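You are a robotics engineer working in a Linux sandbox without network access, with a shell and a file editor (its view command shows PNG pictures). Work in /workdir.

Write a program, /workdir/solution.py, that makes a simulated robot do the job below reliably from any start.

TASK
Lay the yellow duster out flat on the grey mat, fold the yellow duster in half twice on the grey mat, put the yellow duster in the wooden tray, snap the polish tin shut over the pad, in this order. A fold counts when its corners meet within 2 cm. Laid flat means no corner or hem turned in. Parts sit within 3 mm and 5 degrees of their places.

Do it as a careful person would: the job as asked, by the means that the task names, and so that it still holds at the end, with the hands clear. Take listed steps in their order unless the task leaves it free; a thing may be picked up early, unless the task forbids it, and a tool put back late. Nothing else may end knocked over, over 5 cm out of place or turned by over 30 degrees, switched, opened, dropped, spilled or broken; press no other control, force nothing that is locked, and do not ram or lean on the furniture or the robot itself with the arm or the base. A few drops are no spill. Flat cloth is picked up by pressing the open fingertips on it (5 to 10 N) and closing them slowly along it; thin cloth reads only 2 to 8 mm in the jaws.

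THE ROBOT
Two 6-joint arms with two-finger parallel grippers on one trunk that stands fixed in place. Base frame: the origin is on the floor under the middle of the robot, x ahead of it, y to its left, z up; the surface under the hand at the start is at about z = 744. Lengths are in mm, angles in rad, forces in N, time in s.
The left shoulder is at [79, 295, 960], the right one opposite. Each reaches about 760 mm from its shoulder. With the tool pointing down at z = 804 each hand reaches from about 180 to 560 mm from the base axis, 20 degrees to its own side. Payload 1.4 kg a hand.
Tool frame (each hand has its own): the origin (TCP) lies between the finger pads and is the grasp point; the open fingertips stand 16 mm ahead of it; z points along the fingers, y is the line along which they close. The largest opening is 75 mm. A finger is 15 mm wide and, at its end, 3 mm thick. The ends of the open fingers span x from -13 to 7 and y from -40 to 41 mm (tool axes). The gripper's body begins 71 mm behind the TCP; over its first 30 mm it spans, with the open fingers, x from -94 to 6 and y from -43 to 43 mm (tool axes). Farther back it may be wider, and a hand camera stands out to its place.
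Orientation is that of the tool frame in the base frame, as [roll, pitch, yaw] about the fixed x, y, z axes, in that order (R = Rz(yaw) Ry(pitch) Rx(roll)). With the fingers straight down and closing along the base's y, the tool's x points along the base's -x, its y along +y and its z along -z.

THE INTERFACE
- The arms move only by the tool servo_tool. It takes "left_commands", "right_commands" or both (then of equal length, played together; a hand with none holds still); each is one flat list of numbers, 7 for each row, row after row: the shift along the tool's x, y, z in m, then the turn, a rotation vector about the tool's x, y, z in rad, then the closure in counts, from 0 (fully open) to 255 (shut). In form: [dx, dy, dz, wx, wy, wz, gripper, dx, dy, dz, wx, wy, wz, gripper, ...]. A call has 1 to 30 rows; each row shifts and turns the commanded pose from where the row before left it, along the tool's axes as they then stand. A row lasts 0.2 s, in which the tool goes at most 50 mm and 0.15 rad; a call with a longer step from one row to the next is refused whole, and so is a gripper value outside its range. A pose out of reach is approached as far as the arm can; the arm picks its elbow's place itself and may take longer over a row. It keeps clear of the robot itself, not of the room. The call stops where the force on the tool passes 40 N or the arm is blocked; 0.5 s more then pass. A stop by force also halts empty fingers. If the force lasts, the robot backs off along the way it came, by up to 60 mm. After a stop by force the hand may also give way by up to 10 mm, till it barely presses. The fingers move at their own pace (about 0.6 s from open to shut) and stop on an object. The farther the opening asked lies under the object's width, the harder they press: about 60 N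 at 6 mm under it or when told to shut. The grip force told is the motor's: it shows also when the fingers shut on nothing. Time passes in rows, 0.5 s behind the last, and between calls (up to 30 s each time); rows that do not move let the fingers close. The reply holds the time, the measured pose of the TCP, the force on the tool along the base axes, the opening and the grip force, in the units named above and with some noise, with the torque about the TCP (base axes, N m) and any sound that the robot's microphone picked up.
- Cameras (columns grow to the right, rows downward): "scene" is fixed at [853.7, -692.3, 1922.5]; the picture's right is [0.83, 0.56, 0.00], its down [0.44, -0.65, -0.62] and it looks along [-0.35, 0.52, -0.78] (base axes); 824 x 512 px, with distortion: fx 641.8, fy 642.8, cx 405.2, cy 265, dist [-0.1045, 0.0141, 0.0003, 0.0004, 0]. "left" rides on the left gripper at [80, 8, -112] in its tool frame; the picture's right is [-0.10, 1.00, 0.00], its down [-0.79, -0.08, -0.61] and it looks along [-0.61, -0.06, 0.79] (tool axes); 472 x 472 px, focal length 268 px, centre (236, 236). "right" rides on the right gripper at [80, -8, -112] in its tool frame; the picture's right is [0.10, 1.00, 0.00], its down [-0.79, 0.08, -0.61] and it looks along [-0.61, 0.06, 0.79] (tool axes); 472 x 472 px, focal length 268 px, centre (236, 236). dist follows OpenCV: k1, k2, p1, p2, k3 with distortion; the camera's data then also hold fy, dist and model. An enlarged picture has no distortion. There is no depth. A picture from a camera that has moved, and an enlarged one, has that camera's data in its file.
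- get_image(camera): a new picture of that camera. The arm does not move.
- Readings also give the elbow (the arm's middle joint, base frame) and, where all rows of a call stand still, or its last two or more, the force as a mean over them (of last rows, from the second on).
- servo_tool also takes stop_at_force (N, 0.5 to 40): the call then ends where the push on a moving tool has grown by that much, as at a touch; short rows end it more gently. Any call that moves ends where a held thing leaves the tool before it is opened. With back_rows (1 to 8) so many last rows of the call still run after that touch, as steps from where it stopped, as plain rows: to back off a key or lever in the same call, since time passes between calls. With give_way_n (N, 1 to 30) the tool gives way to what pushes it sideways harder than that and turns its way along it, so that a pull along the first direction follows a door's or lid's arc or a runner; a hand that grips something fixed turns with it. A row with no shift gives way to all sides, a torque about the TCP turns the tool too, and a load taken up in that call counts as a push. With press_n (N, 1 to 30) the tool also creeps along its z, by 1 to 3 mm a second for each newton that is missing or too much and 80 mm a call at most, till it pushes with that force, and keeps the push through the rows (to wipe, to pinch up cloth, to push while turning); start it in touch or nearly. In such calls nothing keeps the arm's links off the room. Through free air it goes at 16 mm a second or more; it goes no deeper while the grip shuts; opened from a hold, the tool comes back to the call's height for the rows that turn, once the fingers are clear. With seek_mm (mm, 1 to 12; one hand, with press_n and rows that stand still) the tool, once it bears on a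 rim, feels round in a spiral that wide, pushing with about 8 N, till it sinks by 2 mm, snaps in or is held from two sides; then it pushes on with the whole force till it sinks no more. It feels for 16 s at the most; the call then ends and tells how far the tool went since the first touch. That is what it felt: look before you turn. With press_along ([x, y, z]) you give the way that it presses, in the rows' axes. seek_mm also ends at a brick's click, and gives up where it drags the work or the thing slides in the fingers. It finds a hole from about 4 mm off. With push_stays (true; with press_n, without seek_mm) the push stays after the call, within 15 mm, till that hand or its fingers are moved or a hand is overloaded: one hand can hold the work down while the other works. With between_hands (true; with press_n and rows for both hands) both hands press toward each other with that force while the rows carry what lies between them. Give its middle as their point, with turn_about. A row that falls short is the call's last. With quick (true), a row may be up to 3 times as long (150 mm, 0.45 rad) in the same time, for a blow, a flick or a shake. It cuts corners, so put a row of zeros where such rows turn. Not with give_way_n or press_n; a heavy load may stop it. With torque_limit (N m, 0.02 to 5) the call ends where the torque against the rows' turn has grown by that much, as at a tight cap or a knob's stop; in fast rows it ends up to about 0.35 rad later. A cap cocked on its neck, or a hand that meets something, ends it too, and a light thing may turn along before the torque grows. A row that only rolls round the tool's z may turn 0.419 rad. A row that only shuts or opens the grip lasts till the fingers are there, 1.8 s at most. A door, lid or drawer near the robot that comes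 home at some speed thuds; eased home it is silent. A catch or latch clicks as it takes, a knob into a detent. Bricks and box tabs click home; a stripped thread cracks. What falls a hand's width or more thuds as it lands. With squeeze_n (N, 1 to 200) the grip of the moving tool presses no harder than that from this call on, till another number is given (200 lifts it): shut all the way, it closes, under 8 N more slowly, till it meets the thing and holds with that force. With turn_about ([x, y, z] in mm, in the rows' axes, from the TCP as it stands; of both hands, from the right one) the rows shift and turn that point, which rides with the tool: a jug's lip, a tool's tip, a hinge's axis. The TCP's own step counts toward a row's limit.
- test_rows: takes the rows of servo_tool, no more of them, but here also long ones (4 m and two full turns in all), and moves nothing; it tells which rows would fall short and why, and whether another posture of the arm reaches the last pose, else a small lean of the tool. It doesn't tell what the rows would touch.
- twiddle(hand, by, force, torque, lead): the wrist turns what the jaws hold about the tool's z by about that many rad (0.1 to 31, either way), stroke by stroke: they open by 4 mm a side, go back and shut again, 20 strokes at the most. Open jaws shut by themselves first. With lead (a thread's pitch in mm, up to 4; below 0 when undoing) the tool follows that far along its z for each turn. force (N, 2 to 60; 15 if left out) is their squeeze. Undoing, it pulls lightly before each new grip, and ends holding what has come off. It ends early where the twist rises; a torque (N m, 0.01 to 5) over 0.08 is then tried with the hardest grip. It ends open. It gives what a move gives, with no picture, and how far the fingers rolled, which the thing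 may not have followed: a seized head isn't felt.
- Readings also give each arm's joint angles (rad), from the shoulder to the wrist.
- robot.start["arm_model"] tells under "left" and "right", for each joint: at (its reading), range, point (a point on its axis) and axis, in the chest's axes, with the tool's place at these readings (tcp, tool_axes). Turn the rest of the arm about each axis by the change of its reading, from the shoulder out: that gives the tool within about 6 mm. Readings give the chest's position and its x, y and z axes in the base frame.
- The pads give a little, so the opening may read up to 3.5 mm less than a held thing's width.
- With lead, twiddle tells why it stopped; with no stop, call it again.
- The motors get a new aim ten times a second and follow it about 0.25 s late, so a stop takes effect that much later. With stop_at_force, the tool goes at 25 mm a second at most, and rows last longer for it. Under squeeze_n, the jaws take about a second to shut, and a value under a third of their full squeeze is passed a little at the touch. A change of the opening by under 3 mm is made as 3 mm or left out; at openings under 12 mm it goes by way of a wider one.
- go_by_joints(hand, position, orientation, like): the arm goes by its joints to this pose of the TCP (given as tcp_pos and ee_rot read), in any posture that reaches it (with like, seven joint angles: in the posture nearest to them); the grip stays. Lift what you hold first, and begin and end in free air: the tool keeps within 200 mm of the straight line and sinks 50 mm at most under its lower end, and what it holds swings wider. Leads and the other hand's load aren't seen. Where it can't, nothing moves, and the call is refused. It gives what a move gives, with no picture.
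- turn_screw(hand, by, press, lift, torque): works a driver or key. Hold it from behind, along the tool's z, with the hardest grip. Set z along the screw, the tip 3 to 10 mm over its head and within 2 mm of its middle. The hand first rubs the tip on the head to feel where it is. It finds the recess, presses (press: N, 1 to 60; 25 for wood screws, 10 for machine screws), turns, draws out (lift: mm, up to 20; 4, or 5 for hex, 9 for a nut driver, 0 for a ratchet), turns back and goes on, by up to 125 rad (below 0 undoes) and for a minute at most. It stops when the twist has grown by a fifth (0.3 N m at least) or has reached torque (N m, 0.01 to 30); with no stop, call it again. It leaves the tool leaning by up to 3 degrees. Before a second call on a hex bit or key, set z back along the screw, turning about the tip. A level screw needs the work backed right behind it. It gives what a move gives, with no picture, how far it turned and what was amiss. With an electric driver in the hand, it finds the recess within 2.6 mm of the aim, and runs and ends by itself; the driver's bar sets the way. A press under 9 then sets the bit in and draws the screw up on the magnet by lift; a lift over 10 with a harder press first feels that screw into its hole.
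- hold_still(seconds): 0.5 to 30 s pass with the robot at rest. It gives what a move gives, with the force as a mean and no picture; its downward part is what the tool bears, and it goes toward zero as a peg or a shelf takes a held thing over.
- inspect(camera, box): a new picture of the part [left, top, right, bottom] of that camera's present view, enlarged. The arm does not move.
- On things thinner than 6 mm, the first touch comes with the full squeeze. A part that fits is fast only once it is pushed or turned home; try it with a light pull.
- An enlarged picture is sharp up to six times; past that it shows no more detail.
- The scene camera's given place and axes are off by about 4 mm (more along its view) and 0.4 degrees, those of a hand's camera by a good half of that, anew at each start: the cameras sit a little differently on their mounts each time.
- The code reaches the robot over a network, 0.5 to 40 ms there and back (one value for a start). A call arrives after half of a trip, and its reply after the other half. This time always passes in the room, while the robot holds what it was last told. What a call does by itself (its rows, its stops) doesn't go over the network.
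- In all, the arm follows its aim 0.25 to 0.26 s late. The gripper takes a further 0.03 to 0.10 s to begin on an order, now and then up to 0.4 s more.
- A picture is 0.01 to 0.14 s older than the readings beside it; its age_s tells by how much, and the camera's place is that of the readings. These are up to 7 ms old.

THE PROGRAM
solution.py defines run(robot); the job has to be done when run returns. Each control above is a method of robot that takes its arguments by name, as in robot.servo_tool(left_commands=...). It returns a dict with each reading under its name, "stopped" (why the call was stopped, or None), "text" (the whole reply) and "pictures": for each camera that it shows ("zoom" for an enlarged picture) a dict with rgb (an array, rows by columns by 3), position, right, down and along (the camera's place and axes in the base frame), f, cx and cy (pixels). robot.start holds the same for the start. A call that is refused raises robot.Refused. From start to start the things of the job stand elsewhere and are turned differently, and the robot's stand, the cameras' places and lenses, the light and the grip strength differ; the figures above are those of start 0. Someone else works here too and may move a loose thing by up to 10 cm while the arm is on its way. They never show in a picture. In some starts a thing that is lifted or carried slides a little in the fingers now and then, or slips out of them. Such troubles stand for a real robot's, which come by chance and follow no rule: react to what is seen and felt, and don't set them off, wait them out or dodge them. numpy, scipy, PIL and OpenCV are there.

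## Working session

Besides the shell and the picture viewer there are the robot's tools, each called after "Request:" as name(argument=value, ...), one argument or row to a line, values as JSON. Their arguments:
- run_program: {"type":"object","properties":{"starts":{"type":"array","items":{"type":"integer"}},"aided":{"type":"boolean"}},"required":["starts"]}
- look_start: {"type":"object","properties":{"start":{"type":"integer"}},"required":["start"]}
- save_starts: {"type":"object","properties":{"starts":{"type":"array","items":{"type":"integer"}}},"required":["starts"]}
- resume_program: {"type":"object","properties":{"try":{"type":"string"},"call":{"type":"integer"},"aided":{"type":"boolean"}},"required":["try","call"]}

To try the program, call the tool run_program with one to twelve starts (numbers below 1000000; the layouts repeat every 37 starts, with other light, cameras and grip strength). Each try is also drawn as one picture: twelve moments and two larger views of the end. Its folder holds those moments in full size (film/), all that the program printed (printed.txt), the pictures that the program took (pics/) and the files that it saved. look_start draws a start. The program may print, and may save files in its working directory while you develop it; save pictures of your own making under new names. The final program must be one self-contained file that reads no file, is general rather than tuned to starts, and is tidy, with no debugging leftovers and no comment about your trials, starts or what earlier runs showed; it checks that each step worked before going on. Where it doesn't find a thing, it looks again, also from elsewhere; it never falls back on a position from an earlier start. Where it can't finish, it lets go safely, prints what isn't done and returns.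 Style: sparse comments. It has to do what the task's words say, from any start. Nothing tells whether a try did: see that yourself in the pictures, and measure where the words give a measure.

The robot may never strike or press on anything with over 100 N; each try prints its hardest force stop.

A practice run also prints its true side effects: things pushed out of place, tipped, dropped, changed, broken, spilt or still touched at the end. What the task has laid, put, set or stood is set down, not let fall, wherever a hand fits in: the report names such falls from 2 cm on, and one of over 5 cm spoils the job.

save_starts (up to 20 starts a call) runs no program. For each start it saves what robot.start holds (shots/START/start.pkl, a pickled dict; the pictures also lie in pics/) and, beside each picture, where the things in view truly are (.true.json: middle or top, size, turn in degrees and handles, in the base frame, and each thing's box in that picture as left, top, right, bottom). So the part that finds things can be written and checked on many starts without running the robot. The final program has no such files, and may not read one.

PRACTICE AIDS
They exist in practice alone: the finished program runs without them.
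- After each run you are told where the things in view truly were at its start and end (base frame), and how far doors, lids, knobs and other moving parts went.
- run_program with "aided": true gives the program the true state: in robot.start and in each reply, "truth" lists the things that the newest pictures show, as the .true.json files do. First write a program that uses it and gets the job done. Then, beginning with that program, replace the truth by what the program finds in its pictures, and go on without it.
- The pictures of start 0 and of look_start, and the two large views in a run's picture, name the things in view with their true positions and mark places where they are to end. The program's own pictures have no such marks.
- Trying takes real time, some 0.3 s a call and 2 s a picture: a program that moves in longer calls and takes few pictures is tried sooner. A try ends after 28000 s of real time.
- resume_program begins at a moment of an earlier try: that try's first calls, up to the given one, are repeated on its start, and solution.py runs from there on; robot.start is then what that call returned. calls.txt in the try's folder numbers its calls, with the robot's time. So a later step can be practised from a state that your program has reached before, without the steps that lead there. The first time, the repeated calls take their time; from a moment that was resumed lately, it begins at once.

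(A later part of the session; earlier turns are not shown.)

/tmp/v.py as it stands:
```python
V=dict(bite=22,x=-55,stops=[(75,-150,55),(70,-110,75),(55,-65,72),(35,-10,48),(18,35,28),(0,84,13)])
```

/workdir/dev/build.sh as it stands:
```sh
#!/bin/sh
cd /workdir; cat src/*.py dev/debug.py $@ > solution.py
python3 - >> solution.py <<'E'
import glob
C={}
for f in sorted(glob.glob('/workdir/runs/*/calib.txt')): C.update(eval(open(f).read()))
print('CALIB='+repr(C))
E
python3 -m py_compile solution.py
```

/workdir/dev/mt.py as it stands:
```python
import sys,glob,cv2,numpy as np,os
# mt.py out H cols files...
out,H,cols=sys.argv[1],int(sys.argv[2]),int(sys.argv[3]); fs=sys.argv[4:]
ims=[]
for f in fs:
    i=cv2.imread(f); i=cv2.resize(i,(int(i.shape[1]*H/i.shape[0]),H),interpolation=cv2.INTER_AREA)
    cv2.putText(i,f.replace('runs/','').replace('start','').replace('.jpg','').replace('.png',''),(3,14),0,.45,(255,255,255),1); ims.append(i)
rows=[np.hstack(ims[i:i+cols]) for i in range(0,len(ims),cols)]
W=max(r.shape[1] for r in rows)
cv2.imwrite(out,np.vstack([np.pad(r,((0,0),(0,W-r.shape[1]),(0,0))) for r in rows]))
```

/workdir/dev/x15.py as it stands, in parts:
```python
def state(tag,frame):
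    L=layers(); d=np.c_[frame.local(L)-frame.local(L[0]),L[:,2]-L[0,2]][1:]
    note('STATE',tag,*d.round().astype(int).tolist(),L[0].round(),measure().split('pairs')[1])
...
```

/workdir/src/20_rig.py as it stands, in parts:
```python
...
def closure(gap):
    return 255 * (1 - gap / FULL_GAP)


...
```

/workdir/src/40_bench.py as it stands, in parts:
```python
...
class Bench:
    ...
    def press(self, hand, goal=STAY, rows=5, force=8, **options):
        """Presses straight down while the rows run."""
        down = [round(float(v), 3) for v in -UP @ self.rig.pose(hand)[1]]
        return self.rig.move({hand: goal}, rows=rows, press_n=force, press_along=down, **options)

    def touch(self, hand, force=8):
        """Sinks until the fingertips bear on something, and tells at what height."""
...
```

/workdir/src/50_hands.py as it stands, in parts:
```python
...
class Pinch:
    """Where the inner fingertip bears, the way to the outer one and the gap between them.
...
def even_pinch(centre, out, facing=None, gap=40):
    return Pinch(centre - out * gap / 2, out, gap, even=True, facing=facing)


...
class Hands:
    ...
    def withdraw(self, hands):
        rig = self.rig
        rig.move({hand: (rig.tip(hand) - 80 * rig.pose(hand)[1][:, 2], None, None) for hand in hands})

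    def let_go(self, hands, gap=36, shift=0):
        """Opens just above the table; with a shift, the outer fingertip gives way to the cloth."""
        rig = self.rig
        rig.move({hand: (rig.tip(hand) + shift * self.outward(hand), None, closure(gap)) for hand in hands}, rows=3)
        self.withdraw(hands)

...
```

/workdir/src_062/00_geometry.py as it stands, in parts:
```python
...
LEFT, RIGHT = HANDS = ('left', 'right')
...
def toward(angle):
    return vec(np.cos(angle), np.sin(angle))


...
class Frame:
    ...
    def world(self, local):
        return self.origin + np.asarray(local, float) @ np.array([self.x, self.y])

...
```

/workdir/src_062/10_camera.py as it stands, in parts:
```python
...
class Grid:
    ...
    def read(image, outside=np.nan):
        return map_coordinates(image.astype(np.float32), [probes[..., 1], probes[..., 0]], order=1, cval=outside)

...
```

```bash
cd /workdir; cat src/70_tin.py src/80_run.py; cat dev/x9.py; cat dev/debug.py
```

```text
# ---------------------------------------------------------------- the polish tin

class Round:
    """An upright round thing; its colour shows on its top and as far as the skirt reaches down from it."""

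    def __init__(self, name, radius, height, colour, skirt=0):
        self.name, self.radius, self.height, self.colour, self.skirt = name, radius, height, colour, skirt

    def match(self, view, guess, top, reach, cell, band):
        """The place within reach of the guess where the thing's outline shows best, and how well (at most 1)."""
        eye = view.position
        shrink = (eye[2] - top) / (eye[2] - top + self.skirt)
        foot = (eye[:2] - guess) * (1 - shrink)
        small = Grid(Frame((0, 0), 0), cell * np.ceil((self.radius + norm(foot) + band) / cell), cell)
        beyond = np.min([np.linalg.norm(small.points - share * foot, axis=2) - self.radius * (1 + share * (shrink - 1))
                         for share in np.linspace(0, 1, 7)], axis=0)
        kernel = (np.clip(-beyond / cell, -0.5, 0.5) * (abs(beyond) < band)).astype(np.float32)
        kernel /= 2 * np.where(kernel > 0, kernel[kernel > 0].sum(), -kernel[kernel < 0].sum())
        grid = Grid(Frame(guess, 0), reach + small.ticks[-1], cell)
        signs = np.where(view.hidden & ~self.colour(view), 0, 2.0 * self.colour(view) - 1)
        score = cv2.matchTemplate(np.nan_to_num(view.sample(signs, grid.level(top))), kernel, cv2.TM_CCORR)
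        _, best, _, cells = cv2.minMaxLoc(score)
        return grid.place(np.add(cells, len(kernel) // 2)), best

    def locate(self, view, guess, foot=TABLE_Z, reach=120):
        """The thing's centre, and how well it shows there."""
        top = foot + self.height
        centre, _ = self.match(view, guess, top, reach, 2, 14)
        centre, _ = self.match(view, centre, top, 10, 1, 8)
        note('  locate', self.name, *self.match(view, centre, top, 4, 0.25, 5))
        return self.match(view, centre, top, 4, 0.25, 5)


POLISH_LEVEL, SHUT_LEVEL = 26, 35
PAD = Round('pad', 18.3, 17, View.cream, 4)
PAD_IN_TIN = Round('pad', 18.3, POLISH_LEVEL + 17, View.cream, 4)
HELD_PAD = Round('pad', 17.5, 17, lambda view: view.cream(-0.35), 15)
LID = Round('lid', 27.8, 13, View.crimson, 13)
TIN = Round('tin', 24.6, 46, View.inside_tin)


class Tin:
    """Putting the pad into the tin and the lid on it, with the left hand."""

    def __init__(self, bench):
        self.bench, self.rig = bench, bench.rig
        self.sag, self.taken_from, self.holds_tried = 0.0, None, []

    def find(self, *things):
        """Where these things stand."""
        bench, rig = self.bench, self.rig
        best = {thing: (None, 0.28) for thing in things}
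        for spot, height in (((-170, 410), 420), ((-90, 480), 380), ((-150, 250), 380), ((60, 450), 440), ((0, 100), 440)):
            rig.go({LEFT: bench.overlook(LEFT, bench.mat.world(spot), height)}, rest=1)
            view = rig.look(LEFT)
            keep(self, 'over', view)
            for thing in things:
                best[thing] = max(best[thing], thing.locate(view, bench.mat.world(spot), reach=260), key=lambda found: found[1])
            if all(score > 0.55 for _, score in best.values()):
                break
        for thing, (place, _) in best.items():
            if place is None:
                raise Setback(f'the {thing.name} is not in sight')
        return [place for place, _ in best.values()]

    def orientation(self, place, goal, opening):
        """A hold that suits both places and leaves the fingers the most room beside the first."""
        rig = self.rig
        view = rig.look(LEFT)
        taken = ~(view.green() | view.grey())

        def crowding(azimuth):
            spots = [at(Frame(place, azimuth).world((ahead, side * (opening / 2 + out))), TABLE_Z + 14)
                     for ahead in (-8, 3, 14) for side in (-1, 1) for out in (0, 5, 10, 20)]
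            return np.nanmean(np.r_[view.sample(taken, np.array([spots]))[0], 0])

        def repeats(azimuth):
            return sum(norm(place - spot) < 15 and abs(azimuth - old) < 0.35 for spot, old in self.holds_tried)

        costs = {azimuth: 8 * crowding(azimuth) + 0.4 * abs(azimuth - bearing(LEFT, place)) + repeats(azimuth)
                 for azimuth in np.arange(-1.9, 1.9, 0.1)}
        options = itertools.product(costs, np.arange(-0.4, 0.75, 0.1), (0, 10))
        for azimuth, tilt, leeway in sorted(options, key=lambda o: costs[o[0]] + 4 * abs(o[1]) + o[2]):
            R = tool(azimuth, tilt)
            if all(rig.fits(LEFT, tip, R, leeway=leeway) for point in (place, goal)
                   for tip in (at(point, TABLE_Z), at(point, TABLE_Z + 85), self.beside(point, TABLE_Z + 108, R))):
                note('orientation', azimuth, tilt, leeway)
                self.holds_tried.append((place, azimuth))
                return R
        raise Setback('the tin or its parts are out of reach')

    def beside(self, place, z, R):
        """Where the fingertips, and what they hold, do not hide the place from the hand's camera."""
        return at(place + unit(-R[:2, 0]) * max(45 + 100 * R[2, 0], 0), z)

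    def close_look(self, thing, place, R, foot=TABLE_Z):
        """Hovers beside the thing until it is seen to stay where it is."""
        rig = self.rig
        for _ in range(4):
            over = self.beside(place, max(foot + thing.height + 62, TABLE_Z + 85), R)
            if not rig.fits(LEFT, over, R, 0, 14):
                break
            rig.go({LEFT: (over, R, None)}, rest=1)
            view = rig.look(LEFT)
            keep(self, thing.name, view)
            before, (place, score) = place, thing.locate(view, place, foot)
            if score < 0.45:
                break
            if norm(place - before) < 15:
                return place, view
        raise Setback(f'the {thing.name} is not where it was')

    def pick(self, thing, place, R, opening, rise, squeeze):
        """Takes a thing from the table; tells where its foot's middle lies from the fingertips."""
        rig = self.rig
        rig.move({LEFT: (None, None, closure(opening))})
        place, _ = self.close_look(thing, place, R)
        rig.go({LEFT: [(at(place, TABLE_Z + 60), R, None), (at(place, TABLE_Z + 26), R, None)]}, step=30)
        rig.settle({LEFT: (at(place, TABLE_Z + 8), R, None)}, 1)
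        table = self.bench.touch(LEFT)
        note('touch', thing.name, rig.tip(LEFT), rig.force(LEFT), place)
        if table > TABLE_Z + 7:
            raise Setback(f'the fingers do not get round the {thing.name}')
        rig.settle({LEFT: (at(place, table + rise), R, None)}, 1)
        rig.move({LEFT: (None, None, SHUT)}, rows=2, squeeze_n=squeeze)
        self.sag, self.taken_from = table - TABLE_Z, rig.pose(LEFT)
        self.confirm(thing)
        note('held', thing.name, rig.gap(LEFT), at(place, table) - rig.tip(LEFT))
        return at(place, table) - rig.tip(LEFT)

    def confirm(self, thing):
        if not -14 < self.rig.gap(LEFT) - 2 * thing.radius < 6:
            raise Setback(f'the {thing.name} is not in the fingers')

    def in_hand(self, thing, offset, view):
        """How far the held thing is seen from the offset at which it was taken, in the tool's axes."""
        tip, R = self.rig.pose(LEFT)
        centre, score = thing.locate(view, (tip + offset)[:2], (tip + offset)[2], 24)
        return at(centre - (tip + offset)[:2], 0) @ R * (score > 0.25)

    def bring_over(self, thing, offset, tin, R, level):
        """Brings the held thing's foot over the tin, to this level."""
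        for height in (TIN.height + 18, level):
            self.rig.settle({LEFT: (at(tin, TABLE_Z + self.sag + height) - offset, R, None)}, 0.7)
        self.confirm(thing)

    def release(self, gap):
        """Opens and rises; fingers that meet something as they open are eased first."""
        rig = self.rig
        rig.move({LEFT: (None, None, closure(gap))}, rows=2)
        if rig.gap(LEFT) < gap - 4:
            rig.move({LEFT: (None, None, closure(rig.gap(LEFT) - 4))}, rows=2)
        rig.go({LEFT: (rig.tip(LEFT) + 50 * UP, None, None)}, step=22)
        self.taken_from = None

    def put_pad(self):
        """Lets the pad go in the tin's mouth, which is too narrow for the fingers to open in."""
        rig = self.rig
        pad, tin = self.find(PAD, TIN)
        R = self.orientation(pad, tin, 58)
        if norm(pad - tin) > 30:
            offset = self.pick(PAD, pad, R, 58, 8, 10)
            rig.go({LEFT: (at(rig.tip(LEFT), TABLE_Z + 85), R, None)}, step=30)
            tin, view = self.close_look(TIN, tin, R)
            self.confirm(PAD)
            offset += at(R @ (self.in_hand(HELD_PAD, offset, view) / 2 - [1.3, 0, 0]), 0)
            self.bring_over(PAD, offset, tin, R, TIN.height + 4.5 + offset[2])
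            note('PAD down', rig.tip(LEFT), rig.force(LEFT), lidstate(R, 'round pad'))
            under, score = TIN.locate(rig.look(LEFT), tin, reach=20)
            if score < 0.25 or norm(under - tin) > 9:
                raise Setback('the tin is not under the pad')
            self.release(50)
        tin, view = self.close_look(TIN, tin, R)
        pad, score = PAD_IN_TIN.locate(view, tin, reach=30)
        note('PAD in', lidstate(R, 'round pad'), score)
        if score < 0.5 or norm(pad - tin) > 10:
            raise Setback('the pad does not lie in the tin')

    def put_lid(self):
        rig = self.rig
        lid, tin = self.find(LID, PAD_IN_TIN)
        R = self.orientation(lid, tin, FULL_GAP)
        offset = self.pick(LID, lid, R, FULL_GAP, 2, 200)
        seen = self.in_hand(LID, offset, rig.look(LEFT))
        rig.go({LEFT: (at(rig.tip(LEFT), TABLE_Z + 85), R, None)}, step=30)
        tin, view = self.close_look(TIN, tin, R)
        self.confirm(LID)
        note('in hand', seen, self.in_hand(LID, offset, view))
        if norm(self.in_hand(LID, offset, view) - seen) > 3.5:
            raise Setback('the lid has slid in the fingers')
        offset += at(R @ [0.6, seen[1] / 2, 0], 0)
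        self.bring_over(LID, offset, tin, R, TIN.height + 5)
        note('LID over', rig.tip(LEFT), lidstate(R))
        for force in (6, 13, 20):
            self.bench.press(LEFT, rows=7, force=force)
            level = rig.tip(LEFT)[2] + offset[2] - self.sag - TABLE_Z
            note('LID', force, 'level', float(level), rig.force(LEFT), lidstate(R))
            if level < SHUT_LEVEL + 3:
                break
        if not SHUT_LEVEL - 8 < level < SHUT_LEVEL + 6:
            raise Setback('the lid does not go onto the tin')
        self.release(FULL_GAP)
        self.press_home(tin, R)

    def press_home(self, tin, R):
        """Presses on the lid's middle; its height tells whether it is home."""
        rig = self.rig
        lid, _ = self.close_look(LID, tin, R, TABLE_Z + SHUT_LEVEL)
        top = TABLE_Z + self.sag + SHUT_LEVEL + LID.height
        rig.go({LEFT: (at(lid, top + 40), R, closure(24))}, step=30)
        rig.settle({LEFT: (at(lid, top + 12), R, None)}, 1)
        self.bench.touch(LEFT)
        self.bench.press(LEFT, rows=8, force=30)
        proud = rig.tip(LEFT)[2] - top
        note('LID pressed', float(proud), rig.force(LEFT), lidstate(R))
        rig.go({LEFT: (at(lid, top + 70), R, None)}, step=25)
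        if not -11 < proud < -0.5:
            raise Setback('the lid does not sit on the tin')

    def give_back(self):
        """Sets down whatever is still held where it was taken from."""
        rig = self.rig
        if self.taken_from and rig.gap(LEFT) > 15:
            tip, R = self.taken_from
            high = max(rig.tip(LEFT)[2], TABLE_Z + 85 * (norm((tip - rig.tip(LEFT))[:2]) > 10))
            rig.go({LEFT: [(at(rig.tip(LEFT), high), None, None), (at(tip, high), R, None), (tip + 14 * UP, R, None)]}, step=30)
            self.bench.touch(LEFT, 5)
            self.release(min(rig.gap(LEFT) + 24, FULL_GAP))
        self.taken_from = None
        rig.move({LEFT: (at(rig.tip(LEFT), max(rig.tip(LEFT)[2], 860)), None, None)})
        self.bench.park([LEFT])


# ---------------------------------------------------------------- the job

def tried(times, step, recover):
    """Runs a step until it works."""
    for left in reversed(range(times)):
        try:
            return step()
        except Setback as setback:
            note('SETBACK', setback)
            recover()
            if not left:
                raise


class Job:
    STEPS = ('laying the duster out', 'folding it', 'putting it in the tray', 'putting the pad in the tin',
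             'snapping the tin shut')

    def __init__(self, robot):
        self.bench, self.done = Bench(robot), 0

    def get_ready(self):
        self.bench.find_mat()
        self.bench.calibrate()

    def do_duster(self):
        duster = Duster(self.bench)

        def whole():
            self.done = 0
            outline = duster.spread(ROUNDS)
            self.done = 1
            outline = duster.fold_twice(duster.fold_once(outline))
            self.done = 2
            duster.stow(outline)
            self.done = 3

        tried(TIMES, whole, duster.hands.give_back)

    def do_tin(self):
        tin = Tin(self.bench)
        self.bench.park([RIGHT])
        for step in (tin.put_pad, tin.put_lid):
            tried(5, step, tin.give_back)
            self.done += 1


def run(robot):
    job = Job(robot)
    try:
        tried(2, job.get_ready, job.bench.park)
        job.do_duster()
        job.do_tin()
        print('Done.')
    except (Setback, robot.Refused) as trouble:
        print(f'Not done: {", ".join(Job.STEPS[job.done:])} ({trouble}).')
    with contextlib.suppress(Setback, robot.Refused):
        job.bench.park()
ROUNDS,TIMES=14,6
V={'shots':1}
def main(robot):
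    LIMIT[:]=[1800,1750]
    j=Job.__new__(Job); j.bench=ready(robot); j.done=0
    try: j.do_duster()
    except Setback as e: note('GAVE UP',e); j.bench.park()
    LIMIT[1]+=250
    j.do_tin(); j.bench.park(); note('TIN',lidstate(np.eye(3)))
# ---- dev hooks
import time as _t, pickle as _p
np.set_printoptions(linewidth=220,suppress=True,precision=1)
_LOG=open('log.txt','w'); _S={'n':0,'truth':None,'img':0,'t0':_t.time(),'time':0}
def note(*a): print(*[round(x,2) if isinstance(x,float) else x for x in a],file=_LOG,flush=True)
LIMIT=[700,2400]
class Watchdog(BaseException): pass
class Spy:
    def __init__(s,r): s.r=r; s.start=r.start; s.Refused=r.Refused; _S['truth']=r.start.get('truth')
    def __getattr__(s,name):
        f=getattr(s.r,name)
        def call(**k):
            if _S['n']>LIMIT[0] or _t.time()-_S['t0']>LIMIT[1]: raise Watchdog()
            t=_t.time(); r=f(**k); _S['n']+=1
            if r.get('truth'): _S['truth']=r['truth']
            if 'time_s' in r:
                _S['time']=r['time_s']
                extra=[l for l in r['text'].split('\n') if l and not l.startswith(('left_','right_','chest','time_s','left joints','right joints','taken'))]
                hs=[h for h in HANDS if h+'_commands' in k] or [k.get('hand','left')]
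                note(f"  #{_S['n']} {name} t={r['time_s']} w={_t.time()-_S['t0']:.0f}",len(k.get(hs[0]+'_commands',[]))//7,{a:b for a,b in k.items() if 'commands' not in a and a!='press_along'} or '',*[f"{h[0]}{np.round(r[h+'_tcp_pos']).astype(int).tolist()} F{np.round(r[h+'_contact_force']).astype(int).tolist()} g{r[h+'_finger_gap']}" for h in hs],*extra)
            return r
        return call
def true(name):
    return next((x for x in (_S['truth'] or []) if x['name']==name and 'centre' in x),None)
def show(bench,o,marks=(),tag=''):
    g=Grid(Frame(bench.mat.world((0,40)),bench.mat.yaw+np.pi/2),350,1.4); L=g.level(MAT_Z+2)[::-1,:][::1,::-1][:, :]
    L=g.level(MAT_Z+2)[:,::-1]
    def px(p):
        q=(g.frame.local(p)-g.ticks[0])/g.cell; return (int(round(len(g.ticks)-1-q[0])),int(round(q[1])))
    im=np.zeros(L.shape,np.float32); done=np.zeros(L.shape[:2],bool)
    for v in o.views[::-1]:
        c=np.dstack([v.sample(v.rgb[...,i],L) for i in (2,1,0)]); ok=(v.sample(~v.hidden|v.yellow(),L)>.5)&~done
        im[ok]=c[ok]; done|=ok
    im=np.ascontiguousarray(np.clip(np.nan_to_num(im)*1.3,0,255).astype(np.uint8))
    for p,s in zip(o.rim,o.sure): cv2.circle(im,px(p),0,(0,255,0) if s else (0,0,255))
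    d=true('yellow duster'); _S['img']+=1; s=f"{_S['img']} #{_S['n']} t={_S['time']:.0f} A={o.area/SIDE**2:.2f}"
    if d:
        for i,c in enumerate(d['own_corners']):
            cv2.circle(im,px(c),3,(255,0,255),-1); cv2.putText(im,f'{i}:{c[2]-744:.0f}',px(c),0,.45,(255,255,255),1)
        note('VIEW',s,'corners',np.array(d['own_corners']).astype(int).tolist(),'open',d['lies_open'],'top',d['top_z']); s+=f" open={d['lies_open']}"
    else: note('VIEW',s)
    for h in HANDS: cv2.drawMarker(im,px(bench.rig.tip(h)),(255,255,0),cv2.MARKER_CROSS,10,1)
    for m in marks: cv2.drawMarker(im,px(m),(0,0,255),cv2.MARKER_TILTED_CROSS,10,1)
    cv2.putText(im,s+' '+tag,(4,im.shape[0]-8),0,.55,(255,255,255),1)
    cv2.imwrite(f"v{_S['img']:02d}.jpg",im)
    _p.dump(dict(rim=o.rim,sure=o.sure,mask=np.packbits(o.mask),shape=o.mask.shape,mat=(bench.mat.origin,bench.mat.yaw),truth=d),open(f"o{_S['img']:02d}.pkl",'wb'))
def snap(b,name,hand=None):
    rig=b.rig; _S['img']+=1
    if hand: v=rig.look(hand)
    else:
        P=[rig.tip(h)+d for h in HANDS if b.hands.holds(h) for d in (vec(0,0,80),vec(0,0,-100))]+[at(b.bench.mat.world((x,y)),744) for x in (-200,100) for y in (220,-120)]
        v=rig.zoom_on(P)
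    cv2.imwrite(f"v{_S['img']:02d}.jpg",cv2.putText(v.rgb[...,::-1].copy(),name,(4,40),0,.7,(255,255,255),1))
    d=true('yellow duster')
    if d: note('SNAP',_S['img'],name,'corners',np.array(d['own_corners']).astype(int).tolist(),'open',d['lies_open'],'top',d['top_z'],*[rig.tip(h) for h in HANDS])
def run(robot):
    import traceback
    _S['t0']=_t.time()
    try: main(Spy(robot))
    except (Exception,Watchdog): note(traceback.format_exc()); print(traceback.format_exc().strip().split('\n')[-1])
def dump(views,tip,*a):
    d=true('yellow duster'); C=np.array(d['own_corners']) if d else np.zeros((0,3)); ims=[]
    for v in views:
        im=v.rgb[...,::-1].copy()
        cv2.drawMarker(im,tuple(int(x) for x in v.project(tip)),(0,0,255),cv2.MARKER_TILTED_CROSS,12,1)
        for i,c in enumerate(C): cv2.putText(im,str(i),tuple(int(x) for x in np.clip(v.project(c),-99,9999)),0,.6,(255,0,255),2)
        ims.append(cv2.resize(im,(int(im.shape[1]*472/im.shape[0]),472)))
    _S['img']+=1; cv2.imwrite(f"v{_S['img']:02d}.jpg",np.hstack(ims))
    note('TIP',_S['img'],tip,*a,'corners',C.astype(int).tolist(),'err',C[C[:,2].argmin()]-tip if len(C) else '')
def ready(robot,cls=None):
    b=(cls or Bench)(robot); rig=b.rig; key=str(np.round(rig.scene.position,1).tolist())
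    _r.seed(key+str(robot.start.get('time_s',0))+str(_t.time()))
    if key in CALIB and robot.start.get('time_s',0)>1:
        c=CALIB[key]; rig.errors={h:np.array(c[h]) for h in HANDS}; rig.scene_error=np.array(c['scene']); b.usual=dict(rig.errors); rig.mat=b.mat=Frame(*c['mat']); b.work=Frame((0,0),b.mat.yaw)
    else: b.find_mat(); b.calibrate()
    open('calib.txt','w').write(repr({key:dict({h:rig.errors[h].tolist() for h in HANDS},scene=rig.scene_error.tolist(),mat=(b.mat.origin.tolist(),b.mat.yaw),work=(b.work.origin.tolist(),b.work.yaw))}))
    return b
import random as _r
def variant(name,options):
    v=_r.choice(options); note('VARIANT',name,v); return v
def measure():
    d=true('yellow duster')
    if not d: return ''
    C=np.array(d['own_corners']); D=np.linalg.norm(C[:,None]-C,axis=2)+1e4*np.eye(4)
    return f"TRUE {C.astype(int).tolist()} pairs {np.sort(D,1)[:,0].round()} all {D[D<1e4].max():.0f} top {d['top_z']}"
def keep(t,tag,view):
    _S['img']+=1
    _p.dump(dict(tag=tag,rgb=view.rgb,position=view.position,axes=view.axes,focal=view.focal,centre=view.centre,dist=view.dist,hidden=view.hidden,truth=_S['truth'],pose=t.rig.pose(LEFT),gap=t.rig.gap(LEFT),mat=t.bench.mat.origin),open(f"k{_S['img']:02d}.pkl",'wb'))
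    cv2.imwrite(f"k{_S['img']:02d}.jpg",view.rgb[...,::-1])
def fault(s): note('FAULT',s)
def peek(rig,hand,tag,point=None,half=75):
    tip,R=rig.pose(hand); p=tip if point is None else point
    eye=vec(80,8 if hand==LEFT else -8,-112)-TIP; s=1 if hand==LEFT else -1
    ax=np.array([[-.1*s,1,0],[-.79,-.08*s,-.61],[-.61,-.06*s,.79]]); l=ax@((p-tip)@R-eye); c=236+268*l[:2]/l[2]
    c=np.clip(c,half,472-half)
    im=rig.picture(hand,[c[0]-half,c[1]-half,c[0]+half,c[1]+half])['rgb'][...,::-1].copy(); _S['img']+=1
    cv2.imwrite(f"p{hand[0]}{_S['img']:02d}.jpg",cv2.putText(im,tag,(4,70),0,1.2,(255,255,255),2))
    note('PEEK',_S['img'],hand,tag,tip,rig.gap(hand),rig.force(hand),measure())
def closeup(b,o):
    v=b.rig.zoom_on([at(p,750) for p in o.rim[::5]]); _S['img']+=1
    cv2.imwrite(f"v{_S['img']:02d}.jpg",v.rgb[...,::-1]); note('SNAP',_S['img'],'closeup')

def lidstate(R,name='polish tin lid'):
    l,t=true(name),true('polish tin')
    if not(l and t): return 'none'
    d=np.subtract(l['centre'],t['centre'])
    return f"TRUE off {(d[:2]@R[:2,:2]).round(1).tolist()} z {l['centre'][2]} tilt {l['tilt']} tin {t['centre']} {t['tilt']}"
def zoomed(t,tag,point,radius):
    rig=t.rig; tip,R=rig.pose(LEFT); eye=vec(80,8,-112)-TIP
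    ax=np.array([[-.1,1,0],[-.79,-.08,-.61],[-.61,-.06,.79]]); l=ax@((point-tip)@R-eye); c=236+268*l[:2]/l[2]; h=268*radius/l[2]*1.1
    c=np.clip(c,h,472-h); keep(t,'z'+tag,rig.look(LEFT,[c[0]-h,c[1]-h,c[0]+h,c[1]+h]))
def released(b,tag):
    b.rig.picture(SCENE,[0,0,824,512]) if 0 else b.rig.picture(SCENE)
    d=true('yellow duster')
    if not d: return
    C=np.array(d['own_corners'])
    if tag=='before':
        _S['held']=[int(np.argmin(np.linalg.norm(C-b.rig.tip(h),axis=1))) for h in HANDS]
        _S['dist']=[int(norm(C[i]-b.rig.tip(h))) for i,h in zip(_S['held'],HANDS)]; _S['C']=C
    else: note('RELEASED dist',_S['dist'],'z',[int(C[i,2]-744) for i in _S['held']],'moved',[(C[i]-_S['C'][i])[:2].astype(int).tolist() for i in _S['held']])
def flatness(d,o):
    s=Rectangle(o,d.bench.work); return 'lengths',s.lengths,'dent',float(s.dent),'area',float(o.area/SIDE**2),'yaw',s.yaw*57.3,measure()
def marked(view,spots,tag):
    im=view.rgb[...,::-1].copy(); P=view.project(spots[[0,0,-1,-1],[0,-1,-1,0]]).round().astype(np.int32); cv2.polylines(im,[P],True,(0,0,255)); _S['img']+=1
    cv2.imwrite(f"pr{_S['img']:02d}.jpg",cv2.putText(im,tag,(4,70),0,1.2,(255,255,255),2)); note('PEEK',_S['img'],'right raised',tag,measure())
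def layers(flat=None):
    if flat:
        F=np.array(flat['own_corners']); m=F[:,:2].mean(0); _S['order']=[int(np.argmax((F[:,:2]-m)@q)) for q in ([-1,-1],[1,-1],[1,1],[-1,1])]
    d=true('yellow duster')
    return np.array(d['own_corners'])[_S['order']] if d and 'order' in _S else None
DBG=[]
def pack_view(v): return dict(rgb=v.rgb,position=v.position,axes=v.axes,focal=v.focal,centre=v.centre,dist=v.dist,hidden=v.hidden)
def keeps(t,hand,views,K,top):
    _S['img']+=1; L=layers(); v=views[1]
    _p.dump(dict(hand=hand,L=L,corner=(K.origin,K.yaw),views=[pack_view(v) for v in views]),open(f"g{_S['img']:02d}.pkl",'wb'))
    grid=Grid(Frame(K.world((-30,25)),K.yaw),60,0.4); Lv=grid.level(PACK_Z)
    im=np.nan_to_num(np.dstack([v.sample(v.rgb[...,i],Lv) for i in (2,1,0)])); im=np.ascontiguousarray(np.clip(im*1.25,0,255).astype(np.uint8))
    px=lambda p:tuple(int(x) for x in (grid.frame.local(p)-grid.ticks[0])/grid.cell)
    for pts,s,p in DBG:
        for q in pts[::4]: cv2.circle(im,px(q),0,(0,0,255) if s>=2.4 else (255,0,0))
    cv2.circle(im,px(K.origin),3,(255,0,0),-1); cv2.circle(im,px(K.world((-top[0],top[1]))),3,(0,0,255),-1)
    im=np.ascontiguousarray(im[::-1]); cv2.putText(im,f'{-top[0]:.0f},{top[1]:.0f} '+(str((L[3]-L[:3]).round().astype(int)[:,:2].tolist()).replace(' ','') if L is not None else ''),(3,294),0,.4,(255,255,255),1)
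    cv2.imwrite(f"g{_S['img']:02d}.jpg",im); note('GLIMPSE',_S['img'],*[f'{p:.0f}:{s:.1f}' for _,s,p in DBG])
def corner_shots(d,corners,tag):
    if not V.get('shots'): return
    vs=[d.rig.zoom_on([at(c+s,748) for s in itertools.product((-45,45),repeat=2)]) for c in corners]; _S['img']+=1
    _p.dump(dict(tag=tag,corners=corners,truth=true('yellow duster'),views=[pack_view(v) for v in vs]),open(f"c{_S['img']:02d}.pkl",'wb'))
    cv2.imwrite(f"c{_S['img']:02d}.jpg",np.hstack([cv2.resize(v.rgb[...,::-1],(412,256)) for v in vs])); note('CORNERS',_S['img'],tag)
V={}
```

```bash
cd /workdir; cat dev/x15.py dev/v.sh; cat dev/x11.py; ls runs | tail -45 | tr '\n' ' '; ls runs/066_start15
```

```text
def state(tag,frame):
    L=layers(); d=np.c_[frame.local(L)-frame.local(L[0]),L[:,2]-L[0,2]][1:]
    note('STATE',tag,*d.round().astype(int).tolist(),L[0].round(),measure().split('pairs')[1])
def side(rig,tag,t):
    v=rig.zoom_on([t+d for d in box((-100,100),(-100,100),(-10,30))]); _S['img']+=1
    cv2.imwrite(f"pr{_S['img']:02d}.jpg",cv2.putText(v.rgb[...,::-1].copy(),tag,(4,70),0,1.2,(255,255,255),2))
def main(robot):
    LIMIT[:]=[300,600]
    b=ready(robot); rig=b.rig; d=Duster(b); hands=d.hands; hands.force=V.get('force',12)
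    outline=d.look(LEFT)
    C=np.array(true('yellow duster')['own_corners']); i=int(C[:,2].argmin()); w=1 if C[(i+1)%4,2]<C[(i-1)%4,2] else -1
    _S['order']=[(i+w*k)%4 for k in range(4)]
    pack=Rectangle(outline,b.work); F=Frame((0,0),pack.yaw)
    note('V',V); state('before',F)
    tray=Frame((520.6,265),b.mat.yaw)
    middle,along=pack.middle(LEFT_EDGE); bite=V['bite']; K=Frame(middle,pack.yaw); X=V['x']; a=V.get('a',0)
    out=toward(pack.yaw+np.pi/2+a)
    pinch=Pinch(K.world((X,-bite)),out,V.get('gap',bite+11),thickness=5,play=.1)
    hands.hover(hands.poses_for({LEFT:pinch}),70)
    hands.grasp(LEFT,lambda _:pinch); peek(rig,LEFT,'nip',half=110); state('nipped',F)
    R=turn([0,0,tray.yaw-pack.yaw])@rig.pose(LEFT)[1]
    hands.lift([LEFT],50); side(rig,'up',at(pack.centre,750)); state('up',F)
    stops=V.get('stops') or [(20,-165,55),(19,-120,75),(12,-70,72),(5,-10,48),(2,35,28),(0,106-bite,13)]
    rig.go({LEFT:[(at(tray.world((X+x-7,y)),MAT_Z+h),R,None) for x,y,h in stops]},step=30)
    side(rig,'in',at(tray.origin,750)); state('in',F)
    hands.let_go([LEFT],30,8); rig.go({LEFT:(rig.tip(LEFT)+[-100,0,150],None,None)}); side(rig,'free',at(tray.origin,750)); state('free',F)
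#!/bin/sh
cd /workdir; echo "V=dict($2)" > /tmp/v.py; sh dev/build.sh dev/$1.py /tmp/v.py
def state(tag,frame):
    L=layers(); d=np.c_[frame.local(L)-frame.local(L[0]),L[:,2]-L[0,2]][1:]
    note('STATE',tag,*d.round().astype(int).tolist(),L[0].round(),measure().split('pairs')[1])
def side(rig,tag):
    t=rig.tip(LEFT); v=rig.zoom_on([t+d for d in box((-70,70),(-70,50),(-10,40))]); _S['img']+=1
    cv2.imwrite(f"pr{_S['img']:02d}.jpg",cv2.putText(v.rgb[...,::-1].copy(),tag,(4,70),0,1.2,(255,255,255),2))
def main(robot):
    LIMIT[:]=[300,600]
    b=ready(robot); rig=b.rig; d=Duster(b); hands=d.hands
    outline=d.look(LEFT)
    C=np.array(true('yellow duster')['own_corners']); i=int(C[:,2].argmin()); w=1 if C[(i+1)%4,2]<C[(i-1)%4,2] else -1
    _S['order']=[(i+w*k)%4 for k in range(4)]
    pack=Rectangle(outline,b.work); F=Frame((0,0),pack.yaw)
    note('V',V); state('before',F)
    tray=Frame(b.mat.world((15,395)),b.mat.yaw)
    middle,along=pack.middle(LEFT_EDGE); K=Frame(middle,pack.yaw)
    def spade(frame,y,h,elev,gap):
        R=turn(at(frame.x,0)*(elev-np.pi/2))@tool(frame.yaw)
        return at(frame.world((V.get('x',-3),y)),MAT_Z+h)-R[:,1]*(gap/2+3),R,closure(gap)
    e,g=np.radians(V['elev']),V['gap']
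    rig.go({LEFT:[spade(K,90,160,e+.3,g),spade(K,20,45,e,g)]})
    if V['pin']:
        R=turn(at(K.x,0)*0.45)@tool(K.yaw); spot=K.world((0,-V['pin']))
        rig.go({RIGHT:[(at(spot-20*K.y,MAT_Z+120),R,closure(2)),(at(spot,MAT_Z+22),R,None)]})
        b.touch(RIGHT); b.press(RIGHT,force=10,push_stays=True)
    note('XX clear',clearance({h:rig.pose(h) for h in HANDS}))
    rig.go({LEFT:spade(K,14,8,e,g)},step=20)
    b.touch(LEFT,5); note('XX touch',rig.tip(LEFT)-spade(K,14,0,e,g)[0],rig.force(LEFT))
    start=rig.tip(LEFT)
    b.press(LEFT,(start-at(K.y,0)*(14+V['depth']),None,None),rows=10,force=V.get('f',4))
    note('XX in',rig.tip(LEFT)-start,rig.force(LEFT)); peek(rig,LEFT,'in',half=120); state('in',F)
    R=rig.pose(LEFT)[1]
    rig.move({LEFT:(rig.tip(LEFT)+R[:,1]*(g/2-2)+3*UP,None,SHUT)},rows=6,rest=2)
    note('XX shut',rig.gap(LEFT),rig.force(LEFT)); peek(rig,LEFT,'shut',half=120); state('shut',F)
    if V['pin']: rig.go({RIGHT:[(rig.tip(RIGHT)+20*UP,None,None),(rig.tip(RIGHT)+vec(0,-60,120),None,None)]})
    rig.go({LEFT:(rig.tip(LEFT)+45*UP,None,None)})
    side(rig,'lifted'); state('lifted',F)
    e2=np.radians(V.get('elev2',55)); 
    stops=[(-165,55),(-120,75),(-70,72),(-10,52),(35,36),(V.get('end',80),10)]
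    rig.go({LEFT:[(*spade(tray,y,h,e2,0)[:2],None) for y,h in stops]},step=30)
    side(rig,'down'); state('down',F); note('GAP',rig.gap(LEFT))
    R=rig.pose(LEFT)[1]
    rig.move({LEFT:(rig.tip(LEFT)-R[:,1]*6,None,closure(18))},rows=3)
    hands.withdraw([LEFT])
    peek(rig,LEFT,'free',at(tray.world((0,90)),750),half=150); state('free',F)
    closeup(d,Outline(b.mat,[b.scene_view()]))
050_start2 050_start22 050_start29 050_start3 050_start4 050_start5 050_start9 051_start0 051_start1 051_start10 051_start16 051_start19 051_start2 051_start22 051_start29 051_start3 051_start4 051_start5 051_start9 052_start12 052_start13 052_start14 052_start15 052_start17 052_start20 052_start21 052_start24 052_start25 052_start26 052_start6 052_start7 053_start15 054_start15 055_start15 056_start15 057_start15 058_start15 059_start15 060_start15 061_start15 062_start15 063_start15 064_start15 065_start15 066_start15 calib.txt
calls.txt
film
film.png
log.txt
o01.pkl
pics
pl02.jpg
pr03.jpg
pr04.jpg
pr05.jpg
printed.txt
solution.py
v01.jpg
```

```bash
cd /workdir; for d in runs/03[0-9]_* runs/04[0-9]_* runs/05[0-9]_* runs/06[0-9]_*; do f=$d/log.txt; [ -f $f ] && grep -h "VARIANT\|^V \|^{" $f | grep -i "bite\|stow\|elev" | head -2 | sed "s|^|$(basename $d) |"; done | cut -c1-160 | head -60; ls dev
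```

```text
030_start0 VARIANT stow low
039_start0 VARIANT stow low
040_start0 VARIANT stow low
041_start0 VARIANT stow low
042_start0 VARIANT stow low
051_start0 VARIANT bite 29
051_start0 VARIANT stowbite 32
051_start1 VARIANT bite 36
051_start1 VARIANT stowbite 22
051_start16 VARIANT bite 36
051_start16 VARIANT stowbite 22
051_start19 VARIANT bite 36
051_start19 VARIANT bite 29
051_start2 VARIANT bite 29
051_start2 VARIANT stowbite 22
051_start29 VARIANT bite 36
051_start29 VARIANT stowbite 32
051_start4 VARIANT bite 29
051_start4 VARIANT stowbite 22
051_start5 VARIANT bite 36
051_start5 VARIANT stowbite 22
051_start9 VARIANT bite 36
051_start9 VARIANT stowbite 32
054_start15 V {'bite': 22}
055_start15 V {'bite': 12}
056_start15 V {'bite': 48}
057_start15 V {'elev': 33, 'gap': 40, 'pin': 70, 'depth': 28}
058_start15 V {'elev': 28, 'gap': 36, 'pin': 50, 'depth': 14}
059_start15 V {'elev': 26, 'gap': 32, 'pin': 0, 'depth': 6, 'end': 92}
060_start15 V {'elev': 33, 'gap': 13, 'pin': 0, 'depth': 18, 'end': 84, 'elev2': 65}
061_start15 V {'bite': 22, 'D': 32, 'up': 12, 'down': 3}
062_start15 V {'bite': 22, 'tug': 1, 'g': 28, 'ix': 35, 'iy': 12, 'up': 18}
065_start15 V {'bite': 22, 'x': 62, 'stops': [(-70, -150, 55), (-55, -110, 75), (-40, -65, 72), (-25, -10, 48), (-12, 35, 28), (0, 84, 13)]}
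066_start15 V {'bite': 22, 'x': -55, 'stops': [(75, -150, 55), (70, -110, 75), (55, -65, 72), (35, -10, 48), (18, 35, 28), (0, 84, 13)]}
60_creaselift.txt
60_flipfold.txt
60_zlay.txt
base0.py
base1.py
build.sh
camerr.py
col.py
debug.py
e1.py
e2.py
e3.py
ed.py
f2.sh
fl.py
fl.sh
flats.py
fv.py
gl.py
iron.py
kin0.py
lay.py
lib.py
mont.py
mt.py
pf.sh
pk.sh
pk2.sh
plan.py
reg.pkl
reg.py
reg2.py
reg3.py
sc.py
seq.py
sm.py
src_old
st.py
st2.py
t1.py
t10.py
t11.py
t2.py
t20.py
t21.py
t22.py
t23.py
t24.py
t25.py
t26.py
t27.py
t28.py
t3.py
t30.py
t31.py
t32.py
t33.py
t34.py
t35.py
t4.py
t5.py
t6.py
t7.py
t8.py
t9.py
tl.sh
und.py
v.sh
x1.py
x10.py
x11.py
x12.py
x13.py
x14.py
x15.py
x2.py
x3.py
x4.py
x5.py
x6.py
x7.py
x8.py
x9.py
xs.sh
xt.py
```

```bash
cd /workdir; for r in 054 055 056 059 060 064 065 066; do echo == $r; grep -h "^V \|^STATE\|^NIP\|XX shut" runs/${r}_start15/log.txt | cut -c1-150; done; ls runs/055_start15 runs/054_start15
```

```text
== 054
V {'bite': 22}
STATE before [1, 0, 2] [-3, 0, 3] [0, 6, 6]  [2. 4. 7. 2.] all 9 top 760.0
NIP left => 1.9 at [407.2  16.6] err [-1.3 -0.9 -2.4] att [ 0.4 -2.8  8.4]
STATE nipped [1, -1, 2] [-4, 0, 4] [0, 12, 8]  [ 2.  5. 14.  2.] all 15 top 775.0
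STATE lifted [1, 0, 2] [-3, 0, 4] [1, 15, 8]  [ 2.  4. 16.  2.] all 17 top 800.0
STATE down [1, 1, 1] [-5, 2, 8] [16, 30, 7]  [ 2.  9. 33.  2.] all 35 top 792.0
STATE free [1, 1, 1] [-5, 2, 8] [15, 29, 7]  [ 2.  9. 32.  2.] all 34 top 764.0
== 055
V {'bite': 12}
STATE before [1, 0, 2] [-3, 0, 3] [0, 6, 6]  [2. 4. 7. 2.] all 9 top 760.0
NIP left => 0.0 at [406.5  21.6] err [-0.4 -2.9 -2.7] att [ 0.4 -2.8  8.5]
NIP left => 0.0 at [406.5  21.6] err [-1.2 -1.7 -2.6] att [ 0.4 -2.8  8.5]
NIP left => 0.0 at [406.5  21.6] err [-0.4 -1.1 -2.5] att [ 0.4 -2.8  8.5]
== 056
V {'bite': 48}
STATE before [1, 0, 2] [-3, 0, 3] [0, 6, 6]  [2. 4. 7. 2.] all 9 top 760.0
NIP left => 9.3 at [409.1   3.8] err [-0.7 -0.4 -2. ] att [ 0.4 -2.8  8.4]
STATE nipped [1, 0, 2] [-3, 0, 4] [0, 13, 8]  [ 2.  4. 14.  2.] all 15 top 770.0
STATE lifted [2, 1, 2] [-3, 1, 4] [0, 14, 8]  [ 3.  5. 14.  3.] all 16 top 807.0
STATE down [0, 0, 3] [9, 14, -4] [32, 39, -11]  [ 3. 17. 35.  3.] all 52 top 785.0
STATE free [0, 0, 3] [9, 14, -4] [32, 39, -11]  [ 3. 17. 35.  3.] all 52 top 775.0
== 059
V {'elev': 26, 'gap': 32, 'pin': 0, 'depth': 6, 'end': 92}
STATE before [1, 0, 2] [-3, 0, 3] [0, 6, 6] [ 504. -137.  745.]  [2. 4. 7. 2.] all 9 top 760.0
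STATE in [1, 0, 2] [-3, -1, 3] [0, 6, 6] [ 504. -137.  745.]  [2. 4. 7. 2.] all 9 top 760.0
XX shut 2.8 [0.4 0.1 2.4]
STATE shut [1, 0, 2] [-2, 7, 4] [1, 14, 6] [ 504. -137.  745.]  [2. 8. 8. 2.] all 15 top 765.0
STATE lifted [1, 0, 1] [-3, 13, 5] [0, 19, 6] [ 505. -135.  745.]  [1. 7. 7. 1.] all 20 top 793.0
STATE down [2, 0, 2] [2, 21, 4] [6, 24, 6] [591. 178. 747.]  [3. 5. 5. 3.] all 26 top 771.0
STATE free [2, 0, 2] [2, 21, 4] [6, 24, 6] [591. 178. 747.]  [3. 5. 5. 3.] all 26 top 769.0
== 060
V {'elev': 33, 'gap': 13, 'pin': 0, 'depth': 18, 'end': 84, 'elev2': 65}
STATE before [1, 0, 2] [-3, 0, 3] [0, 6, 6] [ 504. -137.  745.]  [2. 4. 7. 2.] all 9 top 760.0
STATE in [1, 0, 2] [-3, -1, 3] [0, 5, 6] [ 504. -137.  745.]  [2. 4. 7. 2.] all 8 top 771.0
XX shut 0.0 [1.1 0.3 1.1]
STATE shut [1, 0, 2] [-3, -1, 3] [0, 5, 6] [ 504. -137.  745.]  [2. 4. 7. 2.] all 8 top 772.0
STATE lifted [1, 0, 2] [-3, 0, 3] [0, 6, 6] [ 504. -137.  745.]  [2. 4. 7. 2.] all 9 top 760.0
STATE down [1, 0, 2] [-3, 0, 3] [0, 6, 6] [ 504. -137.  745.]  [2. 4. 7. 2.] all 9 top 760.0
STATE free [1, 0, 2] [-3, 0, 3] [0, 6, 6] [ 504. -137.  745.]  [2. 4. 7. 2.] all 9 top 760.0
== 064
V {'n': 2, 'g': 50, 'ix': 25, 'iy': 9, 'f': 8, 'lead': 5}
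STATE before [1, 0, 2] [-3, 0, 3] [0, 6, 6] [ 504. -137.  745.]  [2. 4. 7. 2.] all 9 top 760.0
NIP left => 4.0 at [407.3  16.7] err [-1.5 -0.8 -1.1] att [ 0.4 -2.8  8.5]
STATE stowed [0, 1, 1] [-6, 1, 6] [4, 24, 10] [567. 174. 747.]  [ 1.  8. 25.  1.] all 26 top 767.0
STATE down [1, 1, 2] [-6, 1, 6] [5, 23, 3] [567. 174. 747.]  [ 2.  8. 22.  2.] all 25 top 767.0
STATE closed [1, 1, 3] [-6, 0, 7] [4, 21, 3] [569. 179. 747.]  [ 3.  8. 20.  3.] all 23 top 768.0
STATE opened [1, 0, 3] [-5, -1, 11] [6, 16, 4] [564. 157. 747.]  [ 3. 10. 17.  3.] all 21 top 766.0
STATE free [1, 0, 2] [-7, -1, 15] [5, 12, 10] [563. 157. 747.]  [ 2. 15. 14.  2.] all 18 top 765.0
STATE down [1, 0, 1] [-5, -1, 11] [6, 13, 3] [563. 157. 747.]  [ 1. 12. 14.  1.] all 19 top 765.0
STATE closed [0, 0, 1] [-5, -1, 10] [6, 13, 3] [563. 157. 747.]  [ 1. 10. 14.  1.] all 18 top 766.0
STATE opened [0, 0, 1] [-3, 0, 13] [7, 9, 5] [562. 157. 747.]  [ 1. 12. 12.  1.] all 16 top 764.0
STATE free [0, 0, 13] [-5, -1, 25] [7, 4, 12] [560. 157. 747.]  [ 8. 13.  8. 13.] all 25 top 772.0
== 065
V {'bite': 22, 'x': 62, 'stops': [(-70, -150, 55), (-55, -110, 75), (-40, -65, 72), (-25, -10, 48), (-12, 35, 28), (0, 84, 13)]}
STATE before [1, 0, 2] [-3, 0, 3] [0, 6, 6] [ 504. -137.  745.]  [2. 4. 7. 2.] all 9 top 760.0
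NIP left => 1.9 at [468.6  25.7] err [-0.8 -2.  -2.6] att [ 0.4 -2.8  8.4]
STATE nipped [1, 0, 2] [-4, 1, 4] [1, 8, 7] [ 506. -134.  745.]  [2. 5. 9. 2.] all 11 top 767.0
STATE up [1, 0, 2] [-4, 0, 4] [2, 7, 8] [ 506. -136.  745.]  [2. 5. 9. 2.] all 11 top 798.0
STATE in [0, -1, 6] [-1, -3, 6] [9, 32, 19] [622. 186. 762.]  [ 2.  2. 37.  6.] all 39 top 781.0
STATE free [0, 0, 6] [-1, -2, 6] [10, 33, 19] [622. 185. 762.]  [ 2.  2. 37.  6.] all 39 top 781.0
== 066
V {'bite': 22, 'x': -55, 'stops': [(75, -150, 55), (70, -110, 75), (55, -65, 72), (35, -10, 48), (18, 35, 28), (0, 84, 13)]}
STATE before [1, 0, 2] [-3, 0, 3] [0, 6, 6] [ 504. -137.  745.]  [2. 4. 7. 2.] all 9 top 760.0
NIP left => 2.2 at [352.8   8.6] err [-0.8 -1.6 -1.5] att [ 0.4 -2.8  8.4]
STATE nipped [1, 0, 2] [-4, 1, 4] [-3, 12, 8] [ 504. -132.  745.]  [ 2.  5. 12.  2.] all 14 top 764.0
STATE up [1, 0, 2] [-5, 1, 5] [-4, 13, 8] [ 504. -130.  745.]  [ 2.  7. 12.  2.] all 16 top 801.0
STATE in [0, 0, 2] [-10, 1, 8] [4, 25, 9] [571. 168. 747.]  [ 2. 12. 26.  2.] all 27 top 771.0
STATE free [0, 0, 2] [-10, 1, 8] [4, 25, 9] [571. 168. 747.]  [ 2. 12. 26.  2.] all 27 top 766.0
runs/054_start15:
calib.txt
calls.txt
film
film.png
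log.txt
o01.pkl
pics
pl02.jpg
pl03.jpg
pl04.jpg
pl05.jpg
printed.txt
solution.py
v01.jpg
v06.jpg

runs/055_start15:
calib.txt
calls.txt
film
film.png
log.txt
o01.pkl
pics
printed.txt
solution.py
v01.jpg
```

```bash
cd /workdir; python3 - <<'E'
s=open('dev/x15.py').read()
s=s.replace("""    out=toward(pack.yaw+np.pi/2+a)
    pinch=Pinch(K.world((X,-bite)),out,V.get('gap',bite+11),thickness=5,play=.1)
""","""    pinch=even_pinch(K.world((X,-bite)),toward(pack.yaw),-np.pi/2,V['gap']); pinch.play=.1
    if V.get('heavy'): pinch.thickness=.01
""")
s=s.replace("hands.let_go([LEFT],30,8);","""b.touch(LEFT,5); b.press(LEFT,(None,None,closure(V['gap']+6)),rows=6,force=5); state('opened',F); hands.withdraw([LEFT]);""")
s=s.replace("(0,106-bite,13)","(0,100-bite,13)")
open('dev/x16.py','w').write(s)
E
sh dev/v.sh x16 "bite=8,x=0,gap=44"
```

```text
(no output)
```

Request:
resume_program(
  try="052_start15",
  call=319,
  aided=true,
)

```text
start 15: the program ran to its end; ended at 441 s after 19 calls; force stops 0; side effects: none; picture: runs/067_start15/film.png
truly, at the start (base frame, mm): yellow duster middle [360.0, 55.0, 767.0], its own corners [[322.0, 95.0, 747.0], [271.0, 5.0, 756.0], [354.0, 44.0, 780.0], [456.0, 149.0, 754.0]], 23% lying open; grey mat top [495.0, -125.0, 744.0], turned -90.0 degrees; wooden tray top [510.0, 270.0, 746.0], turned -90.0 degrees; polish tin middle [332.0, 205.0, 763.0], turned 170.0 degrees; round pad middle [455.0, 428.0, 748.0], turned -88.0 degrees; polish tin lid middle [314.0, 307.0, 746.0], turned 12.0 degrees; wooden tray middle [510.0, 270.0, 755.0], turned -90.0 degrees
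truly, at the end (base frame, mm): yellow duster middle [500.0, 273.0, 754.0], its own corners [[554.0, 171.0, 748.0], [553.0, 171.0, 755.0], [549.0, 203.0, 753.0], [554.0, 172.0, 747.0]], 22% lying open; grey mat top [495.0, -125.0, 744.0], turned -90.0 degrees; wooden tray top [510.0, 270.0, 746.0], turned -90.0 degrees; polish tin middle [332.0, 205.0, 763.0], turned 170.0 degrees; round pad middle [455.0, 428.0, 748.0], turned -88.0 degrees; polish tin lid middle [314.0, 307.0, 746.0], turned 12.0 degrees; wooden tray middle [510.0, 270.0, 755.0], turned -90.0 degrees; left chest side middle [495.0, -505.0, 813.0], turned -90.0 degrees; chest cover board middle [345.0, -565.0, 757.0], turned -90.0 degrees; chest partition middle [495.0, -565.0, 796.0], turned -90.0 degrees; right chest side middle [495.0, -625.0, 813.0], turned -90.0 degrees; board holder middle [520.0, -565.0, 751.0], turned -90.0 degrees; chest backboard middle [576.0, -565.0, 789.0], turned -90.0 degrees
```

```bash
cd /workdir; r=$(ls -d runs/0*_start15 | tail -1); grep -h "^V \|^STATE\|^NIP\|Error\|Setback" $r/log.txt | cut -c1-150; python3 dev/mt.py /tmp/a.png 330 4 $r/p*.jpg
```

```text
V {'bite': 8, 'x': 0, 'gap': 44}
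STATE before [1, 0, 2] [-3, 0, 3] [0, 6, 6] [ 504. -137.  745.]  [2. 4. 7. 2.] all 9 top 760.0
NIP left => 1.9 at [408.5  15.3] err [ 0.  -0.7  1.7] att [ -2.8  -0.4 -81.6]
STATE nipped [1, 0, 2] [-4, 1, 4] [4, 19, 9] [ 498. -136.  745.]  [ 2.  5. 20.  2.] all 21 top 775.0
STATE up [1, 0, 2] [-4, 0, 5] [-1, 25, 9] [ 497. -131.  745.]  [ 2.  6. 26.  2.] all 27 top 809.0
STATE in [0, -1, 2] [-1, 0, 8] [0, 32, 6] [555. 169. 747.]  [ 2.  6. 32.  2.] all 34 top 786.0
STATE opened [0, -1, 1] [-1, -1, 8] [0, 31, 6] [554. 172. 747.]  [ 1.  7. 32.  1.] all 33 top 780.0
STATE free [0, -1, 1] [-1, -1, 8] [0, 31, 6] [554. 172. 747.]  [ 1.  7. 32.  1.] all 33 top 782.0
```

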